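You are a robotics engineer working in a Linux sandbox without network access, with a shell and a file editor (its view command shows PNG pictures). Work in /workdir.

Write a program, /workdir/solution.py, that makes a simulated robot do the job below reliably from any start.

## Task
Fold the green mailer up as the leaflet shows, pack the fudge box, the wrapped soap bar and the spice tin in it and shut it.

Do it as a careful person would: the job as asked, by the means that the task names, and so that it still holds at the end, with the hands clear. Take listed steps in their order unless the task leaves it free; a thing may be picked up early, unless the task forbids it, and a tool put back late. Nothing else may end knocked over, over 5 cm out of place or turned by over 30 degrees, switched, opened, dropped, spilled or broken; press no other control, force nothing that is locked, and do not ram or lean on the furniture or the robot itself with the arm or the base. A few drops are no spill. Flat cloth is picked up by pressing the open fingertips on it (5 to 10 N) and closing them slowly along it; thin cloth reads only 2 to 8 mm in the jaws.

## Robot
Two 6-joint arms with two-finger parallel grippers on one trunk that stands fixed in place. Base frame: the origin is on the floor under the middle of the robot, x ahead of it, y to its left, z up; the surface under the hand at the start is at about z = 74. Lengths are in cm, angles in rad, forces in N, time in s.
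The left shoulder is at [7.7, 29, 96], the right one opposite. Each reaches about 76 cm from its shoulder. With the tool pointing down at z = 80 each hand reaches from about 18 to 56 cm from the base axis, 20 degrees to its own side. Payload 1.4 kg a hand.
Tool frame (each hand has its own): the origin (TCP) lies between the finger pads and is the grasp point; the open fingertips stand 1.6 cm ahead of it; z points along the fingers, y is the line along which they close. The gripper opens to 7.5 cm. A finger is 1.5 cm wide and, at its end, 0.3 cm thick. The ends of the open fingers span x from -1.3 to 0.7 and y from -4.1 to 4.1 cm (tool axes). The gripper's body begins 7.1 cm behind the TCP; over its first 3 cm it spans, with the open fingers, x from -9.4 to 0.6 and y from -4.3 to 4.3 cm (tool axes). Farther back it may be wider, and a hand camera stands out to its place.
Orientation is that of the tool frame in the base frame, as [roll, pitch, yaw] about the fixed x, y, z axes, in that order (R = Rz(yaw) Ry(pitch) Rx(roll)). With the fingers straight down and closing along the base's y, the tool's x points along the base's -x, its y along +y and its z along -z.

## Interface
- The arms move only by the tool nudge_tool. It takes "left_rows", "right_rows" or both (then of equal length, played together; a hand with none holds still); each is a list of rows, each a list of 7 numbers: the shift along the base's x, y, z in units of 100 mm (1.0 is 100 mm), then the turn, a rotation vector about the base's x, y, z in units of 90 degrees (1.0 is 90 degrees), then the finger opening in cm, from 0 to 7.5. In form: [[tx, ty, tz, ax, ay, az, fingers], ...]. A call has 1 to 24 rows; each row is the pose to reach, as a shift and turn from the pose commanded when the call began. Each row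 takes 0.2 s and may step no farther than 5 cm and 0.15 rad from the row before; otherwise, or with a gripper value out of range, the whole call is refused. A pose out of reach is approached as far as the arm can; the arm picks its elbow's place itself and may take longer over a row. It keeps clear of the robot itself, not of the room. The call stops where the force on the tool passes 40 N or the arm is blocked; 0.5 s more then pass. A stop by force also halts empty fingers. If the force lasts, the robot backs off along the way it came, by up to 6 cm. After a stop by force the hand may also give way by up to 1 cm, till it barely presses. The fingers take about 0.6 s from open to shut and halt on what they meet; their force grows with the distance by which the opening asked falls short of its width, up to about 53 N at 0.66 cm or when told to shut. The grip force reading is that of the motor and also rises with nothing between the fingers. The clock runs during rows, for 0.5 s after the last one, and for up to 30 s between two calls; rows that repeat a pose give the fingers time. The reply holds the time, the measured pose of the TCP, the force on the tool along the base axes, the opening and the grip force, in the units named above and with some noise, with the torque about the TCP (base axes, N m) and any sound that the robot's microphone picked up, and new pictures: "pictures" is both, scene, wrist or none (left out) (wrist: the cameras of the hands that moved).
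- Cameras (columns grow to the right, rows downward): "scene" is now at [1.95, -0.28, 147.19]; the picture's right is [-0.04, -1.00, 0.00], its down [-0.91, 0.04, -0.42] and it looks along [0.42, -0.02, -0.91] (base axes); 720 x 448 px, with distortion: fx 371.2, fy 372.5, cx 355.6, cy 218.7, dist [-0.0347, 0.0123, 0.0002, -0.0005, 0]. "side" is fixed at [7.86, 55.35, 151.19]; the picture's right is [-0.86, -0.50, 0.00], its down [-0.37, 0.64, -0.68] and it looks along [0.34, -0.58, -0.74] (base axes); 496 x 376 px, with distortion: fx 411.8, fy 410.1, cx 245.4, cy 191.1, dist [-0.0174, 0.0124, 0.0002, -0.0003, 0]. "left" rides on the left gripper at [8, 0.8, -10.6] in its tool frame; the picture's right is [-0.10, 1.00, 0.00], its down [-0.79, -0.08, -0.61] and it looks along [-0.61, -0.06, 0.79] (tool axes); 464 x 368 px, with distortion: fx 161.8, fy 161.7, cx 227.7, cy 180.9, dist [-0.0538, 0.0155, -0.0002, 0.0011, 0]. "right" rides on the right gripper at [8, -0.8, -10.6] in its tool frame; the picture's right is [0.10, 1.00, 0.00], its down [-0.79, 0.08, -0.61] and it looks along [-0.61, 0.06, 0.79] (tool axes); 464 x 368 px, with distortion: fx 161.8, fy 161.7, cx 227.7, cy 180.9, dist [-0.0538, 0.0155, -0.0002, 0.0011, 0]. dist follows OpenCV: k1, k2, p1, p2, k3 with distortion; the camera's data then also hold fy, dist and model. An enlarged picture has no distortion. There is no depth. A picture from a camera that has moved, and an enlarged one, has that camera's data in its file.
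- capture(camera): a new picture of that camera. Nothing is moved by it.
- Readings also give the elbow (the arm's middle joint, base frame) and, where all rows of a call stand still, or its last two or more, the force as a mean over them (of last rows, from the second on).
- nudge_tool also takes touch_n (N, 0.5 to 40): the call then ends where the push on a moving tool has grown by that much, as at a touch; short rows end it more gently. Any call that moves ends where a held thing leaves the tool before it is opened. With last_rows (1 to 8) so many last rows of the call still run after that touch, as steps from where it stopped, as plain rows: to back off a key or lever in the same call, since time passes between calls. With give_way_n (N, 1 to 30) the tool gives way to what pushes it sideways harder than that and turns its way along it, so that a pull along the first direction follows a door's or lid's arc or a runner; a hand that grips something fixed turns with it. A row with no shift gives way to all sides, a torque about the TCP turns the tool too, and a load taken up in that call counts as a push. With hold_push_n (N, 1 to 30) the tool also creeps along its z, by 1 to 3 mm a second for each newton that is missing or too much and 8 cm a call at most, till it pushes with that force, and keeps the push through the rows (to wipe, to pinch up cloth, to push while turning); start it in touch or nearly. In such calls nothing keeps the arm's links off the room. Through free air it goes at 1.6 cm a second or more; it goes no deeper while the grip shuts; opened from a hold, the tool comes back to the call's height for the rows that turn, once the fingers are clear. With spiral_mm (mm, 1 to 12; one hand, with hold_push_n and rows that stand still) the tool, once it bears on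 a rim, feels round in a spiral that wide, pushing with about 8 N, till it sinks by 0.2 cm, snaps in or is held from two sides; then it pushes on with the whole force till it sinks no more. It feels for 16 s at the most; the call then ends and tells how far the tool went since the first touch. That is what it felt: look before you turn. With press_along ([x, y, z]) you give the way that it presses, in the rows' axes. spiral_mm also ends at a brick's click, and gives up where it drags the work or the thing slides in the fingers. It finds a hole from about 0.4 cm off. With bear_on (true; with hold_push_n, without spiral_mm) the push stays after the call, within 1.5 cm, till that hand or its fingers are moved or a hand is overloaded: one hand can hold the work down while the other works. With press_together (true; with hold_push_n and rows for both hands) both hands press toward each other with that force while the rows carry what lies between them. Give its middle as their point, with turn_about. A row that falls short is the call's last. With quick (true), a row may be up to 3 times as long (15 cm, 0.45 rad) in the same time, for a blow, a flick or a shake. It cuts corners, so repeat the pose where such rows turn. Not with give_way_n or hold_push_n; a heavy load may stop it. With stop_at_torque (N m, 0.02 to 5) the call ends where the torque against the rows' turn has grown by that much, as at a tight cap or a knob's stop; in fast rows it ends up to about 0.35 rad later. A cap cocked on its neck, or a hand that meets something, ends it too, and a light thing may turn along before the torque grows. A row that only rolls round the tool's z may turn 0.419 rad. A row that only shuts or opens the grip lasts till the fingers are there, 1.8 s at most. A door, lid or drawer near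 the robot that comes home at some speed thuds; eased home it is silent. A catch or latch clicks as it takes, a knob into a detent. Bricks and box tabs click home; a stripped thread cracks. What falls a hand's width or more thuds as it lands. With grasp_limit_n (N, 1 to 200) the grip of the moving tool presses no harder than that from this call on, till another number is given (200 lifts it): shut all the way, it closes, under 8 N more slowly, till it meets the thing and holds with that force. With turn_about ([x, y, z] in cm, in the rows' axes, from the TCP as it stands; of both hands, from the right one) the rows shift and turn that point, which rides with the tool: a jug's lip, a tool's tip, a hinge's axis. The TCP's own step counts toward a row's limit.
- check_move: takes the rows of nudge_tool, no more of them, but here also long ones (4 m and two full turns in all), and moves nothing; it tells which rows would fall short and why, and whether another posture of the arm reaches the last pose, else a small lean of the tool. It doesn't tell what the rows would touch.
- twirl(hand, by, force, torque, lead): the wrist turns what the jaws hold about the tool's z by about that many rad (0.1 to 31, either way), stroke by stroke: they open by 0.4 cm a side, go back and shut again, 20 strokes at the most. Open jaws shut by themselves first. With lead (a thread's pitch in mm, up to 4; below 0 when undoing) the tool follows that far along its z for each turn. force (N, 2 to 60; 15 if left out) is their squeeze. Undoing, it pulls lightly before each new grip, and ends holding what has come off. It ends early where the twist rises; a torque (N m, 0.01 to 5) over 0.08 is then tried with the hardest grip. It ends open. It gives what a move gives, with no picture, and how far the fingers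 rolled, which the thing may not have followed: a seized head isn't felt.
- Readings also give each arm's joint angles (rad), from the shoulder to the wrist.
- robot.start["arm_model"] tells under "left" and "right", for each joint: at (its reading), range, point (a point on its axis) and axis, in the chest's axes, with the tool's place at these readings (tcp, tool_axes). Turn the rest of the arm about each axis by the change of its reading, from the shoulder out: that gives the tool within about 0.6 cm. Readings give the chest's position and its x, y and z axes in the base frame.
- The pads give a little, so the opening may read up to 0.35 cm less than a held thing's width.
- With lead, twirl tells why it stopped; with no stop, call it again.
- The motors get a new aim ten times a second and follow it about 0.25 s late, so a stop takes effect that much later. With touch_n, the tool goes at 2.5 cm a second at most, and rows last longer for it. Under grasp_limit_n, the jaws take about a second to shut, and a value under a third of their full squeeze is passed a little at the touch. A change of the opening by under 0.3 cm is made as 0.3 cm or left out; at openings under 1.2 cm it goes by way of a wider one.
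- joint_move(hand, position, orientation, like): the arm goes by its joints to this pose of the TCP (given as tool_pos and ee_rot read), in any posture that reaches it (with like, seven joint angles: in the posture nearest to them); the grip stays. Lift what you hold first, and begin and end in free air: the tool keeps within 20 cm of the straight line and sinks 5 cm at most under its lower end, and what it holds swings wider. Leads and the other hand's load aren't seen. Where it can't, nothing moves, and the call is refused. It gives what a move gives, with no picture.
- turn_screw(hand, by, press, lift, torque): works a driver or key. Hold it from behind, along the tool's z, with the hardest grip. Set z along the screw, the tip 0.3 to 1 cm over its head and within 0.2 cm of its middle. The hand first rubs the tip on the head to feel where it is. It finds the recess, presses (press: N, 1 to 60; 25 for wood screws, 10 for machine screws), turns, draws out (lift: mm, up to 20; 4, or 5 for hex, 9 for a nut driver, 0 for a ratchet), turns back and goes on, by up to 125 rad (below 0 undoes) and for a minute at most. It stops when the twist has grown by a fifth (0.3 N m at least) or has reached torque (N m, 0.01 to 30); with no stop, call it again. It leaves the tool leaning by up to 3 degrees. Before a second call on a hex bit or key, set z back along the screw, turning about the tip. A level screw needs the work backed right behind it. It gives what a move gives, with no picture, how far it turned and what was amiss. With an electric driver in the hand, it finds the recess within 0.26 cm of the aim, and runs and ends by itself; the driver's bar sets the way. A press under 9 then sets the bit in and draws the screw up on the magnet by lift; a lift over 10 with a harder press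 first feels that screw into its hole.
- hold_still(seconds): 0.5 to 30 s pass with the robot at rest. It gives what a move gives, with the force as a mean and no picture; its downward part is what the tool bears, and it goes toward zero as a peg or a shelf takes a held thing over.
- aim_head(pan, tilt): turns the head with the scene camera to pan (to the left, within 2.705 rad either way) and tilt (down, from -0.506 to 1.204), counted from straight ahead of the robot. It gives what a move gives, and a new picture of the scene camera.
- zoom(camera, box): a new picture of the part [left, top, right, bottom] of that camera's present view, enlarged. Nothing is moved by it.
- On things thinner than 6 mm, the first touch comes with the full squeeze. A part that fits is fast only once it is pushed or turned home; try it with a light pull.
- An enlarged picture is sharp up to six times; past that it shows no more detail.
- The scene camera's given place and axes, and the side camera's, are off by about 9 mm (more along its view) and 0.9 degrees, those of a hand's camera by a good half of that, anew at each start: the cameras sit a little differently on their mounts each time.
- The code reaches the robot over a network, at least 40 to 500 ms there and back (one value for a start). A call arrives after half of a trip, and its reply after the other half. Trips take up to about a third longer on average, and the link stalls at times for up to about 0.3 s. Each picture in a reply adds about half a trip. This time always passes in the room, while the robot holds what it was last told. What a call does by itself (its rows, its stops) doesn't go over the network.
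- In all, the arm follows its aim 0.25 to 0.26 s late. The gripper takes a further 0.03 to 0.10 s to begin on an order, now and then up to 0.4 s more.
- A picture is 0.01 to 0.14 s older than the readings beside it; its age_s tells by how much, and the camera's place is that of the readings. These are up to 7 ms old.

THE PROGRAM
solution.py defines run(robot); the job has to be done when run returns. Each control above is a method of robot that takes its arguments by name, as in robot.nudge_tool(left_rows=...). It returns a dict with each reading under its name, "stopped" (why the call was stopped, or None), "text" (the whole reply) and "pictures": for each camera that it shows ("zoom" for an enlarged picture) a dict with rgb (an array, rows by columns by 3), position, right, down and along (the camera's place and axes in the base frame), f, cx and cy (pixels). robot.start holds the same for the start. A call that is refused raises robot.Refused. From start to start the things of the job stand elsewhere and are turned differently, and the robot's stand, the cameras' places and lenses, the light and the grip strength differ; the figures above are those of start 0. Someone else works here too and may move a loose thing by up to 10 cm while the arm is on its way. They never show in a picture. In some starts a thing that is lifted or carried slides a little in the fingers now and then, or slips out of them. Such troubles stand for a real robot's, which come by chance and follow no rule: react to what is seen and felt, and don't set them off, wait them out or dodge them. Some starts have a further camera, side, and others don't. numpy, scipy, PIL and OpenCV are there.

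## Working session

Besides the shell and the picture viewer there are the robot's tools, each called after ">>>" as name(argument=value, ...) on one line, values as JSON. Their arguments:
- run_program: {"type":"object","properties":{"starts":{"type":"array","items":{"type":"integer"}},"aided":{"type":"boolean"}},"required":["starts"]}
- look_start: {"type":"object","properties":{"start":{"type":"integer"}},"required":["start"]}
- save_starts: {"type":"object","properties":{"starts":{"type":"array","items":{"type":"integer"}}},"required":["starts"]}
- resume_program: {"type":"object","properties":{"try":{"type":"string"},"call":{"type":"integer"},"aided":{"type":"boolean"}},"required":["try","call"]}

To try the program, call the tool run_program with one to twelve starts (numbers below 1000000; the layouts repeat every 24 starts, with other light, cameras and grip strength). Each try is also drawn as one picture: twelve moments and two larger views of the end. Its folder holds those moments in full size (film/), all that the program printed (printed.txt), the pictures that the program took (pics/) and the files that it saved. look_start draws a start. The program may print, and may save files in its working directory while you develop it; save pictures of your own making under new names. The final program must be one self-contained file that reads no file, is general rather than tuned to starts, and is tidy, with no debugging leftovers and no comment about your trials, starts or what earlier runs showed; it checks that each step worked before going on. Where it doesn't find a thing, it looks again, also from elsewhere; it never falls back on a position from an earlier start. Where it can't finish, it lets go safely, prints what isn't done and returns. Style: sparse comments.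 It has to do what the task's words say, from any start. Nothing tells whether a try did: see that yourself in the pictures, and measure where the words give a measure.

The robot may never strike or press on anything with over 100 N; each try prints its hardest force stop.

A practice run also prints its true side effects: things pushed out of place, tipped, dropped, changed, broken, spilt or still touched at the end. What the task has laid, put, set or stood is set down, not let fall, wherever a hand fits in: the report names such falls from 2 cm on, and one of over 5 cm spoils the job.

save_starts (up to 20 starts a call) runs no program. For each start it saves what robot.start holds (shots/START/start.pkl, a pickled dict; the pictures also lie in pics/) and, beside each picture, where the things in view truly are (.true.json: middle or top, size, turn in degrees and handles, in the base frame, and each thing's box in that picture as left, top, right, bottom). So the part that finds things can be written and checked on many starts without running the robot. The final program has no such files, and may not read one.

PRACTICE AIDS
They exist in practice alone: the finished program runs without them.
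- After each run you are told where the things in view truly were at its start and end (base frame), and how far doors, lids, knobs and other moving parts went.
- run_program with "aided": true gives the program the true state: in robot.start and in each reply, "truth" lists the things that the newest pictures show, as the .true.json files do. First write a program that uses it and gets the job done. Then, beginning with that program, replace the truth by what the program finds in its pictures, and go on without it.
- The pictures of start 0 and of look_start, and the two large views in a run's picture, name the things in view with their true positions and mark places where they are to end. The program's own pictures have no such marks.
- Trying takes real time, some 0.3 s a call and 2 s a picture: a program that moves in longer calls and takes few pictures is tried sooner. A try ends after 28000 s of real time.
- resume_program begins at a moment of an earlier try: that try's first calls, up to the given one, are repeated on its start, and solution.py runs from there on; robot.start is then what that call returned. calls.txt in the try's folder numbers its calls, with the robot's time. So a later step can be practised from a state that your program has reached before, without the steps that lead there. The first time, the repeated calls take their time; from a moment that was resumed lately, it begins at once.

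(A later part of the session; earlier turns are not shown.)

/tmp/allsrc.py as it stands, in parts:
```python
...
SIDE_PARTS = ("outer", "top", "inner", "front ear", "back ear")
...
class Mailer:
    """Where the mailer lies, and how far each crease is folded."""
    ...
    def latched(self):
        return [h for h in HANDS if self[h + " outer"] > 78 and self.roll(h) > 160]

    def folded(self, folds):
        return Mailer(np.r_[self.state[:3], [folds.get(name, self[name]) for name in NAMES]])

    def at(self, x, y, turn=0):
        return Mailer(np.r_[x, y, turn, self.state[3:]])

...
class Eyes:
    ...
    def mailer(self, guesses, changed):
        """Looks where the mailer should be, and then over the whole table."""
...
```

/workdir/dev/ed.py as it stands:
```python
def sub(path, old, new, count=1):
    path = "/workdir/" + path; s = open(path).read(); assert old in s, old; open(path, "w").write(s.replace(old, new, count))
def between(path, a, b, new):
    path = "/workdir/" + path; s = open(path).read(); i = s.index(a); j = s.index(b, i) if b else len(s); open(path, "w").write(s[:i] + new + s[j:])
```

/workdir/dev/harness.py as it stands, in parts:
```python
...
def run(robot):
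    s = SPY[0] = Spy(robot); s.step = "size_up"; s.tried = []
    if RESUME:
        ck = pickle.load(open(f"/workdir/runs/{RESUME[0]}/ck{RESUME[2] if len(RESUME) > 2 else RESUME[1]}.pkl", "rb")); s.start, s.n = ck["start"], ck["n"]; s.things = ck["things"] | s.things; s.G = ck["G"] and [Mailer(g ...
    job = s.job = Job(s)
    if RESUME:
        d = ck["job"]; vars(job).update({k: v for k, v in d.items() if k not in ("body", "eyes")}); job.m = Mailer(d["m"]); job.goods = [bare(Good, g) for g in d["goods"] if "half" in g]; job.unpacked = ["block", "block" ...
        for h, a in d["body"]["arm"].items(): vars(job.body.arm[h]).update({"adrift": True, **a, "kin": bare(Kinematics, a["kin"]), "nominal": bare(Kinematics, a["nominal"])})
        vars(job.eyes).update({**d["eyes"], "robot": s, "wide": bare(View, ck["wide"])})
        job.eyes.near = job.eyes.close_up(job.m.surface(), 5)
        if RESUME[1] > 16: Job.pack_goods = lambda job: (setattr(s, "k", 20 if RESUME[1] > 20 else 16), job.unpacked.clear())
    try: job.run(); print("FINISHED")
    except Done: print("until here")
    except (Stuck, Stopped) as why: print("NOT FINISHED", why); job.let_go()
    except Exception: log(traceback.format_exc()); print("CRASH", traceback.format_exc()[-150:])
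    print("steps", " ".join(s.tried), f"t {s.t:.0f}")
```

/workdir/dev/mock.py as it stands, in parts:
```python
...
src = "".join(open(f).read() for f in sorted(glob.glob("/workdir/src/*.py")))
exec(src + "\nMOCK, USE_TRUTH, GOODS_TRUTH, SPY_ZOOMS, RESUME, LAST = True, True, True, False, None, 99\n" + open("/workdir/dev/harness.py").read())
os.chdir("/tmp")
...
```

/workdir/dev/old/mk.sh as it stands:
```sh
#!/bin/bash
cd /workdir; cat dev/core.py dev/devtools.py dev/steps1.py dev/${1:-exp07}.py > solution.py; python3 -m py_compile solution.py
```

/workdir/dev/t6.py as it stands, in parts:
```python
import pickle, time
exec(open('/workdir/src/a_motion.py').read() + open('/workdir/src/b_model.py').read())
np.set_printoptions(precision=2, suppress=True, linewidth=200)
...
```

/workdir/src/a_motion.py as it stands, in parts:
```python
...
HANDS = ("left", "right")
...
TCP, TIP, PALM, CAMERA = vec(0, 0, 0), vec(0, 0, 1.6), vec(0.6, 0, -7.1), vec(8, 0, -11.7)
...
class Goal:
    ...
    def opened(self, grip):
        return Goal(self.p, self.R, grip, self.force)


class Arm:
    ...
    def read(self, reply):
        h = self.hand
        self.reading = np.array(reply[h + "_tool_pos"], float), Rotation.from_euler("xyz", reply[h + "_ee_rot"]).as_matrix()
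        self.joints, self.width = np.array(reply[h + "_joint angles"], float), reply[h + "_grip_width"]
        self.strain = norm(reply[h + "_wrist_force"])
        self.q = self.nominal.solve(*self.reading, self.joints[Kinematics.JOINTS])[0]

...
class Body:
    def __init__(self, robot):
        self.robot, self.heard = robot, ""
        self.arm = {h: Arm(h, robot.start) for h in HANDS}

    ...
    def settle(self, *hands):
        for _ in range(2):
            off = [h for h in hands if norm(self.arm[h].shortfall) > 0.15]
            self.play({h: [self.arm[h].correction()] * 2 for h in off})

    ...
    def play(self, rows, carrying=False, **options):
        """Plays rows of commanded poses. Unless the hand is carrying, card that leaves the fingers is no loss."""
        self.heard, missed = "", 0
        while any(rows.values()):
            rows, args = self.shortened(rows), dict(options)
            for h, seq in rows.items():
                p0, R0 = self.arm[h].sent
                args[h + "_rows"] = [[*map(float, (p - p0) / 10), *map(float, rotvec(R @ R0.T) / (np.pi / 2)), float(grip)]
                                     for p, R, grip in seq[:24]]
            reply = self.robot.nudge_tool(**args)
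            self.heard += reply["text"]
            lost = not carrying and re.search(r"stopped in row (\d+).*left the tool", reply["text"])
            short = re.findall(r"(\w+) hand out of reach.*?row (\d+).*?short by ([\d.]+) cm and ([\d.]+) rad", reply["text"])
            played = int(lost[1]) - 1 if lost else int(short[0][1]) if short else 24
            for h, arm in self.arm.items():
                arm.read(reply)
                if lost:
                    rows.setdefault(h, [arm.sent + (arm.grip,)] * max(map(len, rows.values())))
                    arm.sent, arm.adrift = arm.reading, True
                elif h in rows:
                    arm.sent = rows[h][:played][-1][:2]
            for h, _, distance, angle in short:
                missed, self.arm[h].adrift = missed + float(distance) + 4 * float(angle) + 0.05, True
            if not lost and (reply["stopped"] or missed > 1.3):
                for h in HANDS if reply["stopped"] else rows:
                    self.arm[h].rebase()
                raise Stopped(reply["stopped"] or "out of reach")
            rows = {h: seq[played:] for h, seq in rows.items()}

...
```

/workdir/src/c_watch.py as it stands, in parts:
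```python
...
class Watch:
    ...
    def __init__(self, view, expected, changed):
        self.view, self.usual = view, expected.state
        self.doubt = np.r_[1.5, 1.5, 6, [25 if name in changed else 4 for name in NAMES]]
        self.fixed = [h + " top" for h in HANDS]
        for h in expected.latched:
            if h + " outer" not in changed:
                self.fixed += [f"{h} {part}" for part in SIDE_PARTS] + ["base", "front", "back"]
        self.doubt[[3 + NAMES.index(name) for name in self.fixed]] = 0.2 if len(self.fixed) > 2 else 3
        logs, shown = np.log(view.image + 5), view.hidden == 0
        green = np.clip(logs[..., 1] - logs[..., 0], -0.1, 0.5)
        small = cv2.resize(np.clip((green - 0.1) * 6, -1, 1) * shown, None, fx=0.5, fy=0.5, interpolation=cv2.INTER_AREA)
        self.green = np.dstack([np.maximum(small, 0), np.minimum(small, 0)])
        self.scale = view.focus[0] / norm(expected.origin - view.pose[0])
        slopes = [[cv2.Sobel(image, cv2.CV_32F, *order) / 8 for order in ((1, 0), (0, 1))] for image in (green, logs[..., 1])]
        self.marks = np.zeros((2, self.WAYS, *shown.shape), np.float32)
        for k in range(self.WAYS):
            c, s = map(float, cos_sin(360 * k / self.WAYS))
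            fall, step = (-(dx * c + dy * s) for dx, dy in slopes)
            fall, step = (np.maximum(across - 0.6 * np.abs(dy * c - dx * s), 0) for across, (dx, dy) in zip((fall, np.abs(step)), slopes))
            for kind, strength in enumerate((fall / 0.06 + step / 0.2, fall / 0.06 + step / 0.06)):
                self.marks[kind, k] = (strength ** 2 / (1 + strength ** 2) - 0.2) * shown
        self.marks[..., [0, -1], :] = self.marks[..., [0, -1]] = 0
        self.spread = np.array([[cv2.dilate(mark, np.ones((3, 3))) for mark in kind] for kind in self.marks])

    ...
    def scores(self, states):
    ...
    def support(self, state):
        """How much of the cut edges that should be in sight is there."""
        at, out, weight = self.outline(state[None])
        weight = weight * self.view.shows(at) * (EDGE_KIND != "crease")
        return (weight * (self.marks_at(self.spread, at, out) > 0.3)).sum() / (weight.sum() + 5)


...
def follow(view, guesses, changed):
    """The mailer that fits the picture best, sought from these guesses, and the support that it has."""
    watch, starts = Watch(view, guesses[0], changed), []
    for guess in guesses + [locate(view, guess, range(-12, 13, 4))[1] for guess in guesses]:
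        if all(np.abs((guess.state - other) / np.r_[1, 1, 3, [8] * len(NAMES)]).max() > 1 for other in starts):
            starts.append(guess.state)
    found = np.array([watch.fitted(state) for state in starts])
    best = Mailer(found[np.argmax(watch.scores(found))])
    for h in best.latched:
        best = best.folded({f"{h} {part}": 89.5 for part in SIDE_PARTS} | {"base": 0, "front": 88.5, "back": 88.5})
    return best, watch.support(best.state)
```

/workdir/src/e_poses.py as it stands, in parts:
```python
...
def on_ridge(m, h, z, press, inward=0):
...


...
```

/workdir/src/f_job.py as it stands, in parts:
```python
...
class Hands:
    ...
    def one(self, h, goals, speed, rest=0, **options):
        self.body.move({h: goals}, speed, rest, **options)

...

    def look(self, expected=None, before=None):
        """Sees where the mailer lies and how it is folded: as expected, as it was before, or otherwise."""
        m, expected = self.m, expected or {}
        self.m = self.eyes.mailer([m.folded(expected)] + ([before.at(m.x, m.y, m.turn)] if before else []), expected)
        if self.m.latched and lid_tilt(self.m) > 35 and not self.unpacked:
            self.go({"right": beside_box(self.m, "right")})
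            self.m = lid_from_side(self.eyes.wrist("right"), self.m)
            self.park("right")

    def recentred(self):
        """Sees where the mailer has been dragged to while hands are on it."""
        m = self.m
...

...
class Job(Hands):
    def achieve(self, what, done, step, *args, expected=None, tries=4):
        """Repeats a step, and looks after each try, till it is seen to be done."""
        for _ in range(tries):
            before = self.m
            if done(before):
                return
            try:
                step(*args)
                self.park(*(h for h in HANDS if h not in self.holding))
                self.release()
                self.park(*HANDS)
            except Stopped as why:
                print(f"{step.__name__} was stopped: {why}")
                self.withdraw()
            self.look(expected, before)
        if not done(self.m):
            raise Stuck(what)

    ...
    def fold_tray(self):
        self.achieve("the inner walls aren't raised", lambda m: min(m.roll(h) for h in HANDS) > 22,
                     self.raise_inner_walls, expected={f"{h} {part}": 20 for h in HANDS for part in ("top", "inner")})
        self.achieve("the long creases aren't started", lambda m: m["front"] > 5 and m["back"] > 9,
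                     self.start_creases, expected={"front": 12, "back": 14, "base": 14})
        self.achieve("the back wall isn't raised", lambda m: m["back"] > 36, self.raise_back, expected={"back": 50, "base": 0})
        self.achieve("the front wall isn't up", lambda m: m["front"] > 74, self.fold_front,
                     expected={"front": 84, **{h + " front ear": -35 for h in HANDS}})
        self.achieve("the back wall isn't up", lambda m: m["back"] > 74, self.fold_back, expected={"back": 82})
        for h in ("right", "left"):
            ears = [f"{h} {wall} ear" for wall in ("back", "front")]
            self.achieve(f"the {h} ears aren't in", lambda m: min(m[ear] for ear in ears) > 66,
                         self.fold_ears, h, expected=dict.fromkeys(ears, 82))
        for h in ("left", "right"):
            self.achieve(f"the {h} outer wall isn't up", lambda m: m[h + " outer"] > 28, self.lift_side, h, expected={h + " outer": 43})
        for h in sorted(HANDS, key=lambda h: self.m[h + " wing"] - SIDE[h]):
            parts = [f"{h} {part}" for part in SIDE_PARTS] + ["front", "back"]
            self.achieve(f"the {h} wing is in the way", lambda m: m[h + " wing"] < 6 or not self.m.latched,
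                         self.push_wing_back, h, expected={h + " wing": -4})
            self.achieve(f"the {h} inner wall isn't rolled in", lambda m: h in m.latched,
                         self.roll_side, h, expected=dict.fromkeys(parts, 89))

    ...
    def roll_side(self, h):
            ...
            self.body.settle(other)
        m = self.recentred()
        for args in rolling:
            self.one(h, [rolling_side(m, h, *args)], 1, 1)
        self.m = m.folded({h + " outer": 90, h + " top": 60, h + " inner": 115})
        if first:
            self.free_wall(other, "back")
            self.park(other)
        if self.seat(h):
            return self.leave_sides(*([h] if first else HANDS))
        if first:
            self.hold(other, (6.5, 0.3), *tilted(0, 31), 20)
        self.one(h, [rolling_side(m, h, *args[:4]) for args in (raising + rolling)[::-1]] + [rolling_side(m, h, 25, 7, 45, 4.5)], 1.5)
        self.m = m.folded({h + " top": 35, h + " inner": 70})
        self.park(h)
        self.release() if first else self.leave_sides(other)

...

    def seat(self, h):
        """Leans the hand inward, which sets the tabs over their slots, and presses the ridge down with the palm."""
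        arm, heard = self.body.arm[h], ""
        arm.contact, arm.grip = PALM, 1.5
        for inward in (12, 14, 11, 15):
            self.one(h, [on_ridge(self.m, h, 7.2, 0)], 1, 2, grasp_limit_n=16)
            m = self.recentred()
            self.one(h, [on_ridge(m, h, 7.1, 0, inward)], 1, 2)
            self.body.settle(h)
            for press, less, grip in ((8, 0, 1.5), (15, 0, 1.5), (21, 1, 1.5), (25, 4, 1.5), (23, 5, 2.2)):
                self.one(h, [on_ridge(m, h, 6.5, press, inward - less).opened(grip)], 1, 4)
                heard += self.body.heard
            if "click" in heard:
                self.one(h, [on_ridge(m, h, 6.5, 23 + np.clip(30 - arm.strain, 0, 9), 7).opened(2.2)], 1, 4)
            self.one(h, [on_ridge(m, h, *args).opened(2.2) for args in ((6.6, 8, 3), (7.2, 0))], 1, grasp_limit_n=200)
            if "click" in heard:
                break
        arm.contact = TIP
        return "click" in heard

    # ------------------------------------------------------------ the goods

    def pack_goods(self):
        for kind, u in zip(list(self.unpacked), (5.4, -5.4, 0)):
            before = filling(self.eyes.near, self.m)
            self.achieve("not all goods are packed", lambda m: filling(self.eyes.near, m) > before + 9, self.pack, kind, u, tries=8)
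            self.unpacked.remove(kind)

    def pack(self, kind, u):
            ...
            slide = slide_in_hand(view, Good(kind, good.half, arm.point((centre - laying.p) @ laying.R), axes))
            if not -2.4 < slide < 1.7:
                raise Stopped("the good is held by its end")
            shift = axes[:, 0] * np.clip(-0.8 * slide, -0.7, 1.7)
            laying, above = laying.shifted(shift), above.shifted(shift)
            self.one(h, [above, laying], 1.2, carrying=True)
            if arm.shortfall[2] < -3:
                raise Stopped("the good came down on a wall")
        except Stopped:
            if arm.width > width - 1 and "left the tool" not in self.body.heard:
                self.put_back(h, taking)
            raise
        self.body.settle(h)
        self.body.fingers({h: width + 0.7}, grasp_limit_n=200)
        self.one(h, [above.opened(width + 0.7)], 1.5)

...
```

```bash
cd /workdir; cat > /tmp/e.py <<'EOF'
exec(open('/workdir/dev/ed.py').read())
F='src/f_job.py'; A='src/a_motion.py'; W='src/c_watch.py'
sub(A, 'self.robot, self.heard = robot, ""', 'self.robot, self.clicked = robot, set()')
sub(A, 'self.heard, missed = "", 0', 'movers, missed = set(rows), 0')
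sub(A, '''            self.heard += reply["text"]
''', '''            if "click" in reply["text"] and len(movers) == 1:
                self.clicked |= movers
''')
sub(F, '''        except Stopped:
            if arm.width > width - 1 and "left the tool" not in self.body.heard:''', '''        except Stopped as why:
            if arm.width > width - 1 and "left the tool" not in str(why):''')
between(F, '    def seat(self, h):', '    # ------------------------------------------------------------ the goods', '''    def seat(self, h):
        """Leans the hand inward, which sets the tabs over their slots, and presses the ridge down with the palm."""
        arm = self.body.arm[h]
        arm.contact, arm.grip = PALM, 1.5
        for inward in (12, 14, 11, 15):
            self.one(h, [on_ridge(self.m, h, 7.2, 0)], 1, 2, grasp_limit_n=16)
            m = self.recentred()
            self.one(h, [on_ridge(m, h, 7.1, 0, inward)], 1, 2)
            self.body.settle(h)
            for press, less, grip in ((8, 0, 1.5), (15, 0, 1.5), (21, 1, 1.5), (25, 4, 1.5), (23, 5, 2.2)):
                self.one(h, [on_ridge(m, h, 6.5, press, inward - less).opened(grip)], 1, 4)
            if h in self.body.clicked:
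                self.one(h, [on_ridge(m, h, 6.5, 23 + np.clip(30 - arm.strain, 0, 5), 7).opened(2.2)], 1, 3)
            self.one(h, [on_ridge(m, h, *args).opened(2.2) for args in ((6.6, 8, 3), (7.2, 0))], 1, grasp_limit_n=200)
            if h in self.body.clicked:
                break
        arm.contact = TIP

''')
sub(F, '''        if self.seat(h):
            return''', '''        self.seat(h)
        if h in self.body.clicked:
            return''')
sub(F, '''        self.m = self.eyes.mailer([m.folded(expected)] + ([before.at(m.x, m.y, m.turn)] if before else []), expected)
''', '''        guesses = [m.folded(expected)] + ([before.at(m.x, m.y, m.turn)] if before else [])
        self.m = self.as_heard(self.eyes.mailer([self.as_heard(guess) for guess in guesses], expected))
''')
sub(F, '''    def look(self, expected=None''', '''    def as_heard(self, m):
        """The tabs' click tells better than a picture does whether a side is latched."""
        for h in HANDS:
            if h in self.body.clicked:
                m = m.folded({f"{h} {part}": 89.5 for part in SIDE_PARTS} | {"base": 0, "front": 88.5, "back": 88.5})
            elif h in m.latched:
                m = m.folded({h + " top": 20, h + " inner": 75})
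        return m

    def look(self, expected=None''')
sub(F, '''            parts = [f"{h} {part}" for part in SIDE_PARTS] + ["front", "back"]
''', '''            tried = {h + " outer": 50, h + " top": 20, h + " inner": 60, "front": 75, "back": 70}
''')
sub(F, "self.roll_side, h, expected=dict.fromkeys(parts, 89))", "self.roll_side, h, expected=tried)")
sub(W, '''            if h + " outer" not in changed:
                self.fixed += [f"{h} {part}" for part in SIDE_PARTS] + ["base", "front", "back"]
''', '''            self.fixed += [f"{h} {part}" for part in SIDE_PARTS] + ["base", "front", "back"]
''')
sub(W, '''    best = Mailer(found[np.argmax(watch.scores(found))])
    for h in best.latched:
        best = best.folded({f"{h} {part}": 89.5 for part in SIDE_PARTS} | {"base": 0, "front": 88.5, "back": 88.5})
    return best, watch.support(best.state)
''', '''    best = found[np.argmax(watch.scores(found))]
    return Mailer(best), watch.support(best)
''')
sub('dev/harness.py', '''job.failed = []
''', '''job.failed = []; job.body.clicked = set(job.m.latched)
''')
EOF
python3 /tmp/e.py; grep -n "heard" src/*.py; sed -n '/^== 11 roll_side .*call 3[0-9][0-9]/,/^== 12/p' runs/108_start314/log.txt | grep -E "==|LOOK" | head -5 | cut -c1-200; grep -h -A60 "^== 1[13] roll_side" runs/08[6-9]*/log.txt runs/09[0-3]*/log.txt | grep -B1 "^== 1[13] roll" | grep LOOK | cut -c1-200 | tail -8
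```

```text
src/f_job.py:103:    def as_heard(self, m):
src/f_job.py:116:        self.m = self.as_heard(self.eyes.mailer([self.as_heard(guess) for guess in guesses], expected))
LOOK[455] (40.5,1.2,3) front=88 back=88 LO=50 LT=42 LI=73 LFE=87 LBE=85 LW=-3 RO=90 RT=84 RI=95 RFE=90 RBE=90
LOOK[546] (38.8,-1.6,9) front=88 back=88 lid=-10 LO=35 LI=25 LFE=89 LBE=85? LW=-3 RO=90 RT=77 RI=102 RFE=90 RBE=90 RW=5
LOOK[457] (39.4,-1.5,-2) front=89 back=88 LO=49 LT=34 LI=76 LFE=88 LBE=89? LW=-3 RO=90 RT=75 RI=104 RFE=90 RBE=90
```

```bash
cd /workdir && wc -l src/*.py && cat dev/mk.sh
```

```text
  337 src/a_motion.py
  166 src/b_model.py
  256 src/c_vision.py
  134 src/c_watch.py
  114 src/d_eyes.py
  188 src/e_poses.py
  738 src/f_job.py
 1933 total
#!/bin/bash
# mk.sh "python settings": builds the dev solution.py;  mk.sh final: builds the clean one
cd /workdir
if [ "$1" = final ]; then cat src/*.py > solution.py; else
( cat src/*.py; echo "MOCK, USE_TRUTH, GOODS_TRUTH, SPY_ZOOMS, RESUME, LAST = False, False, False, True, None, 99"; echo "$1"; cat dev/harness.py $2 ) > solution.py; fi
python3 -m py_compile solution.py
```

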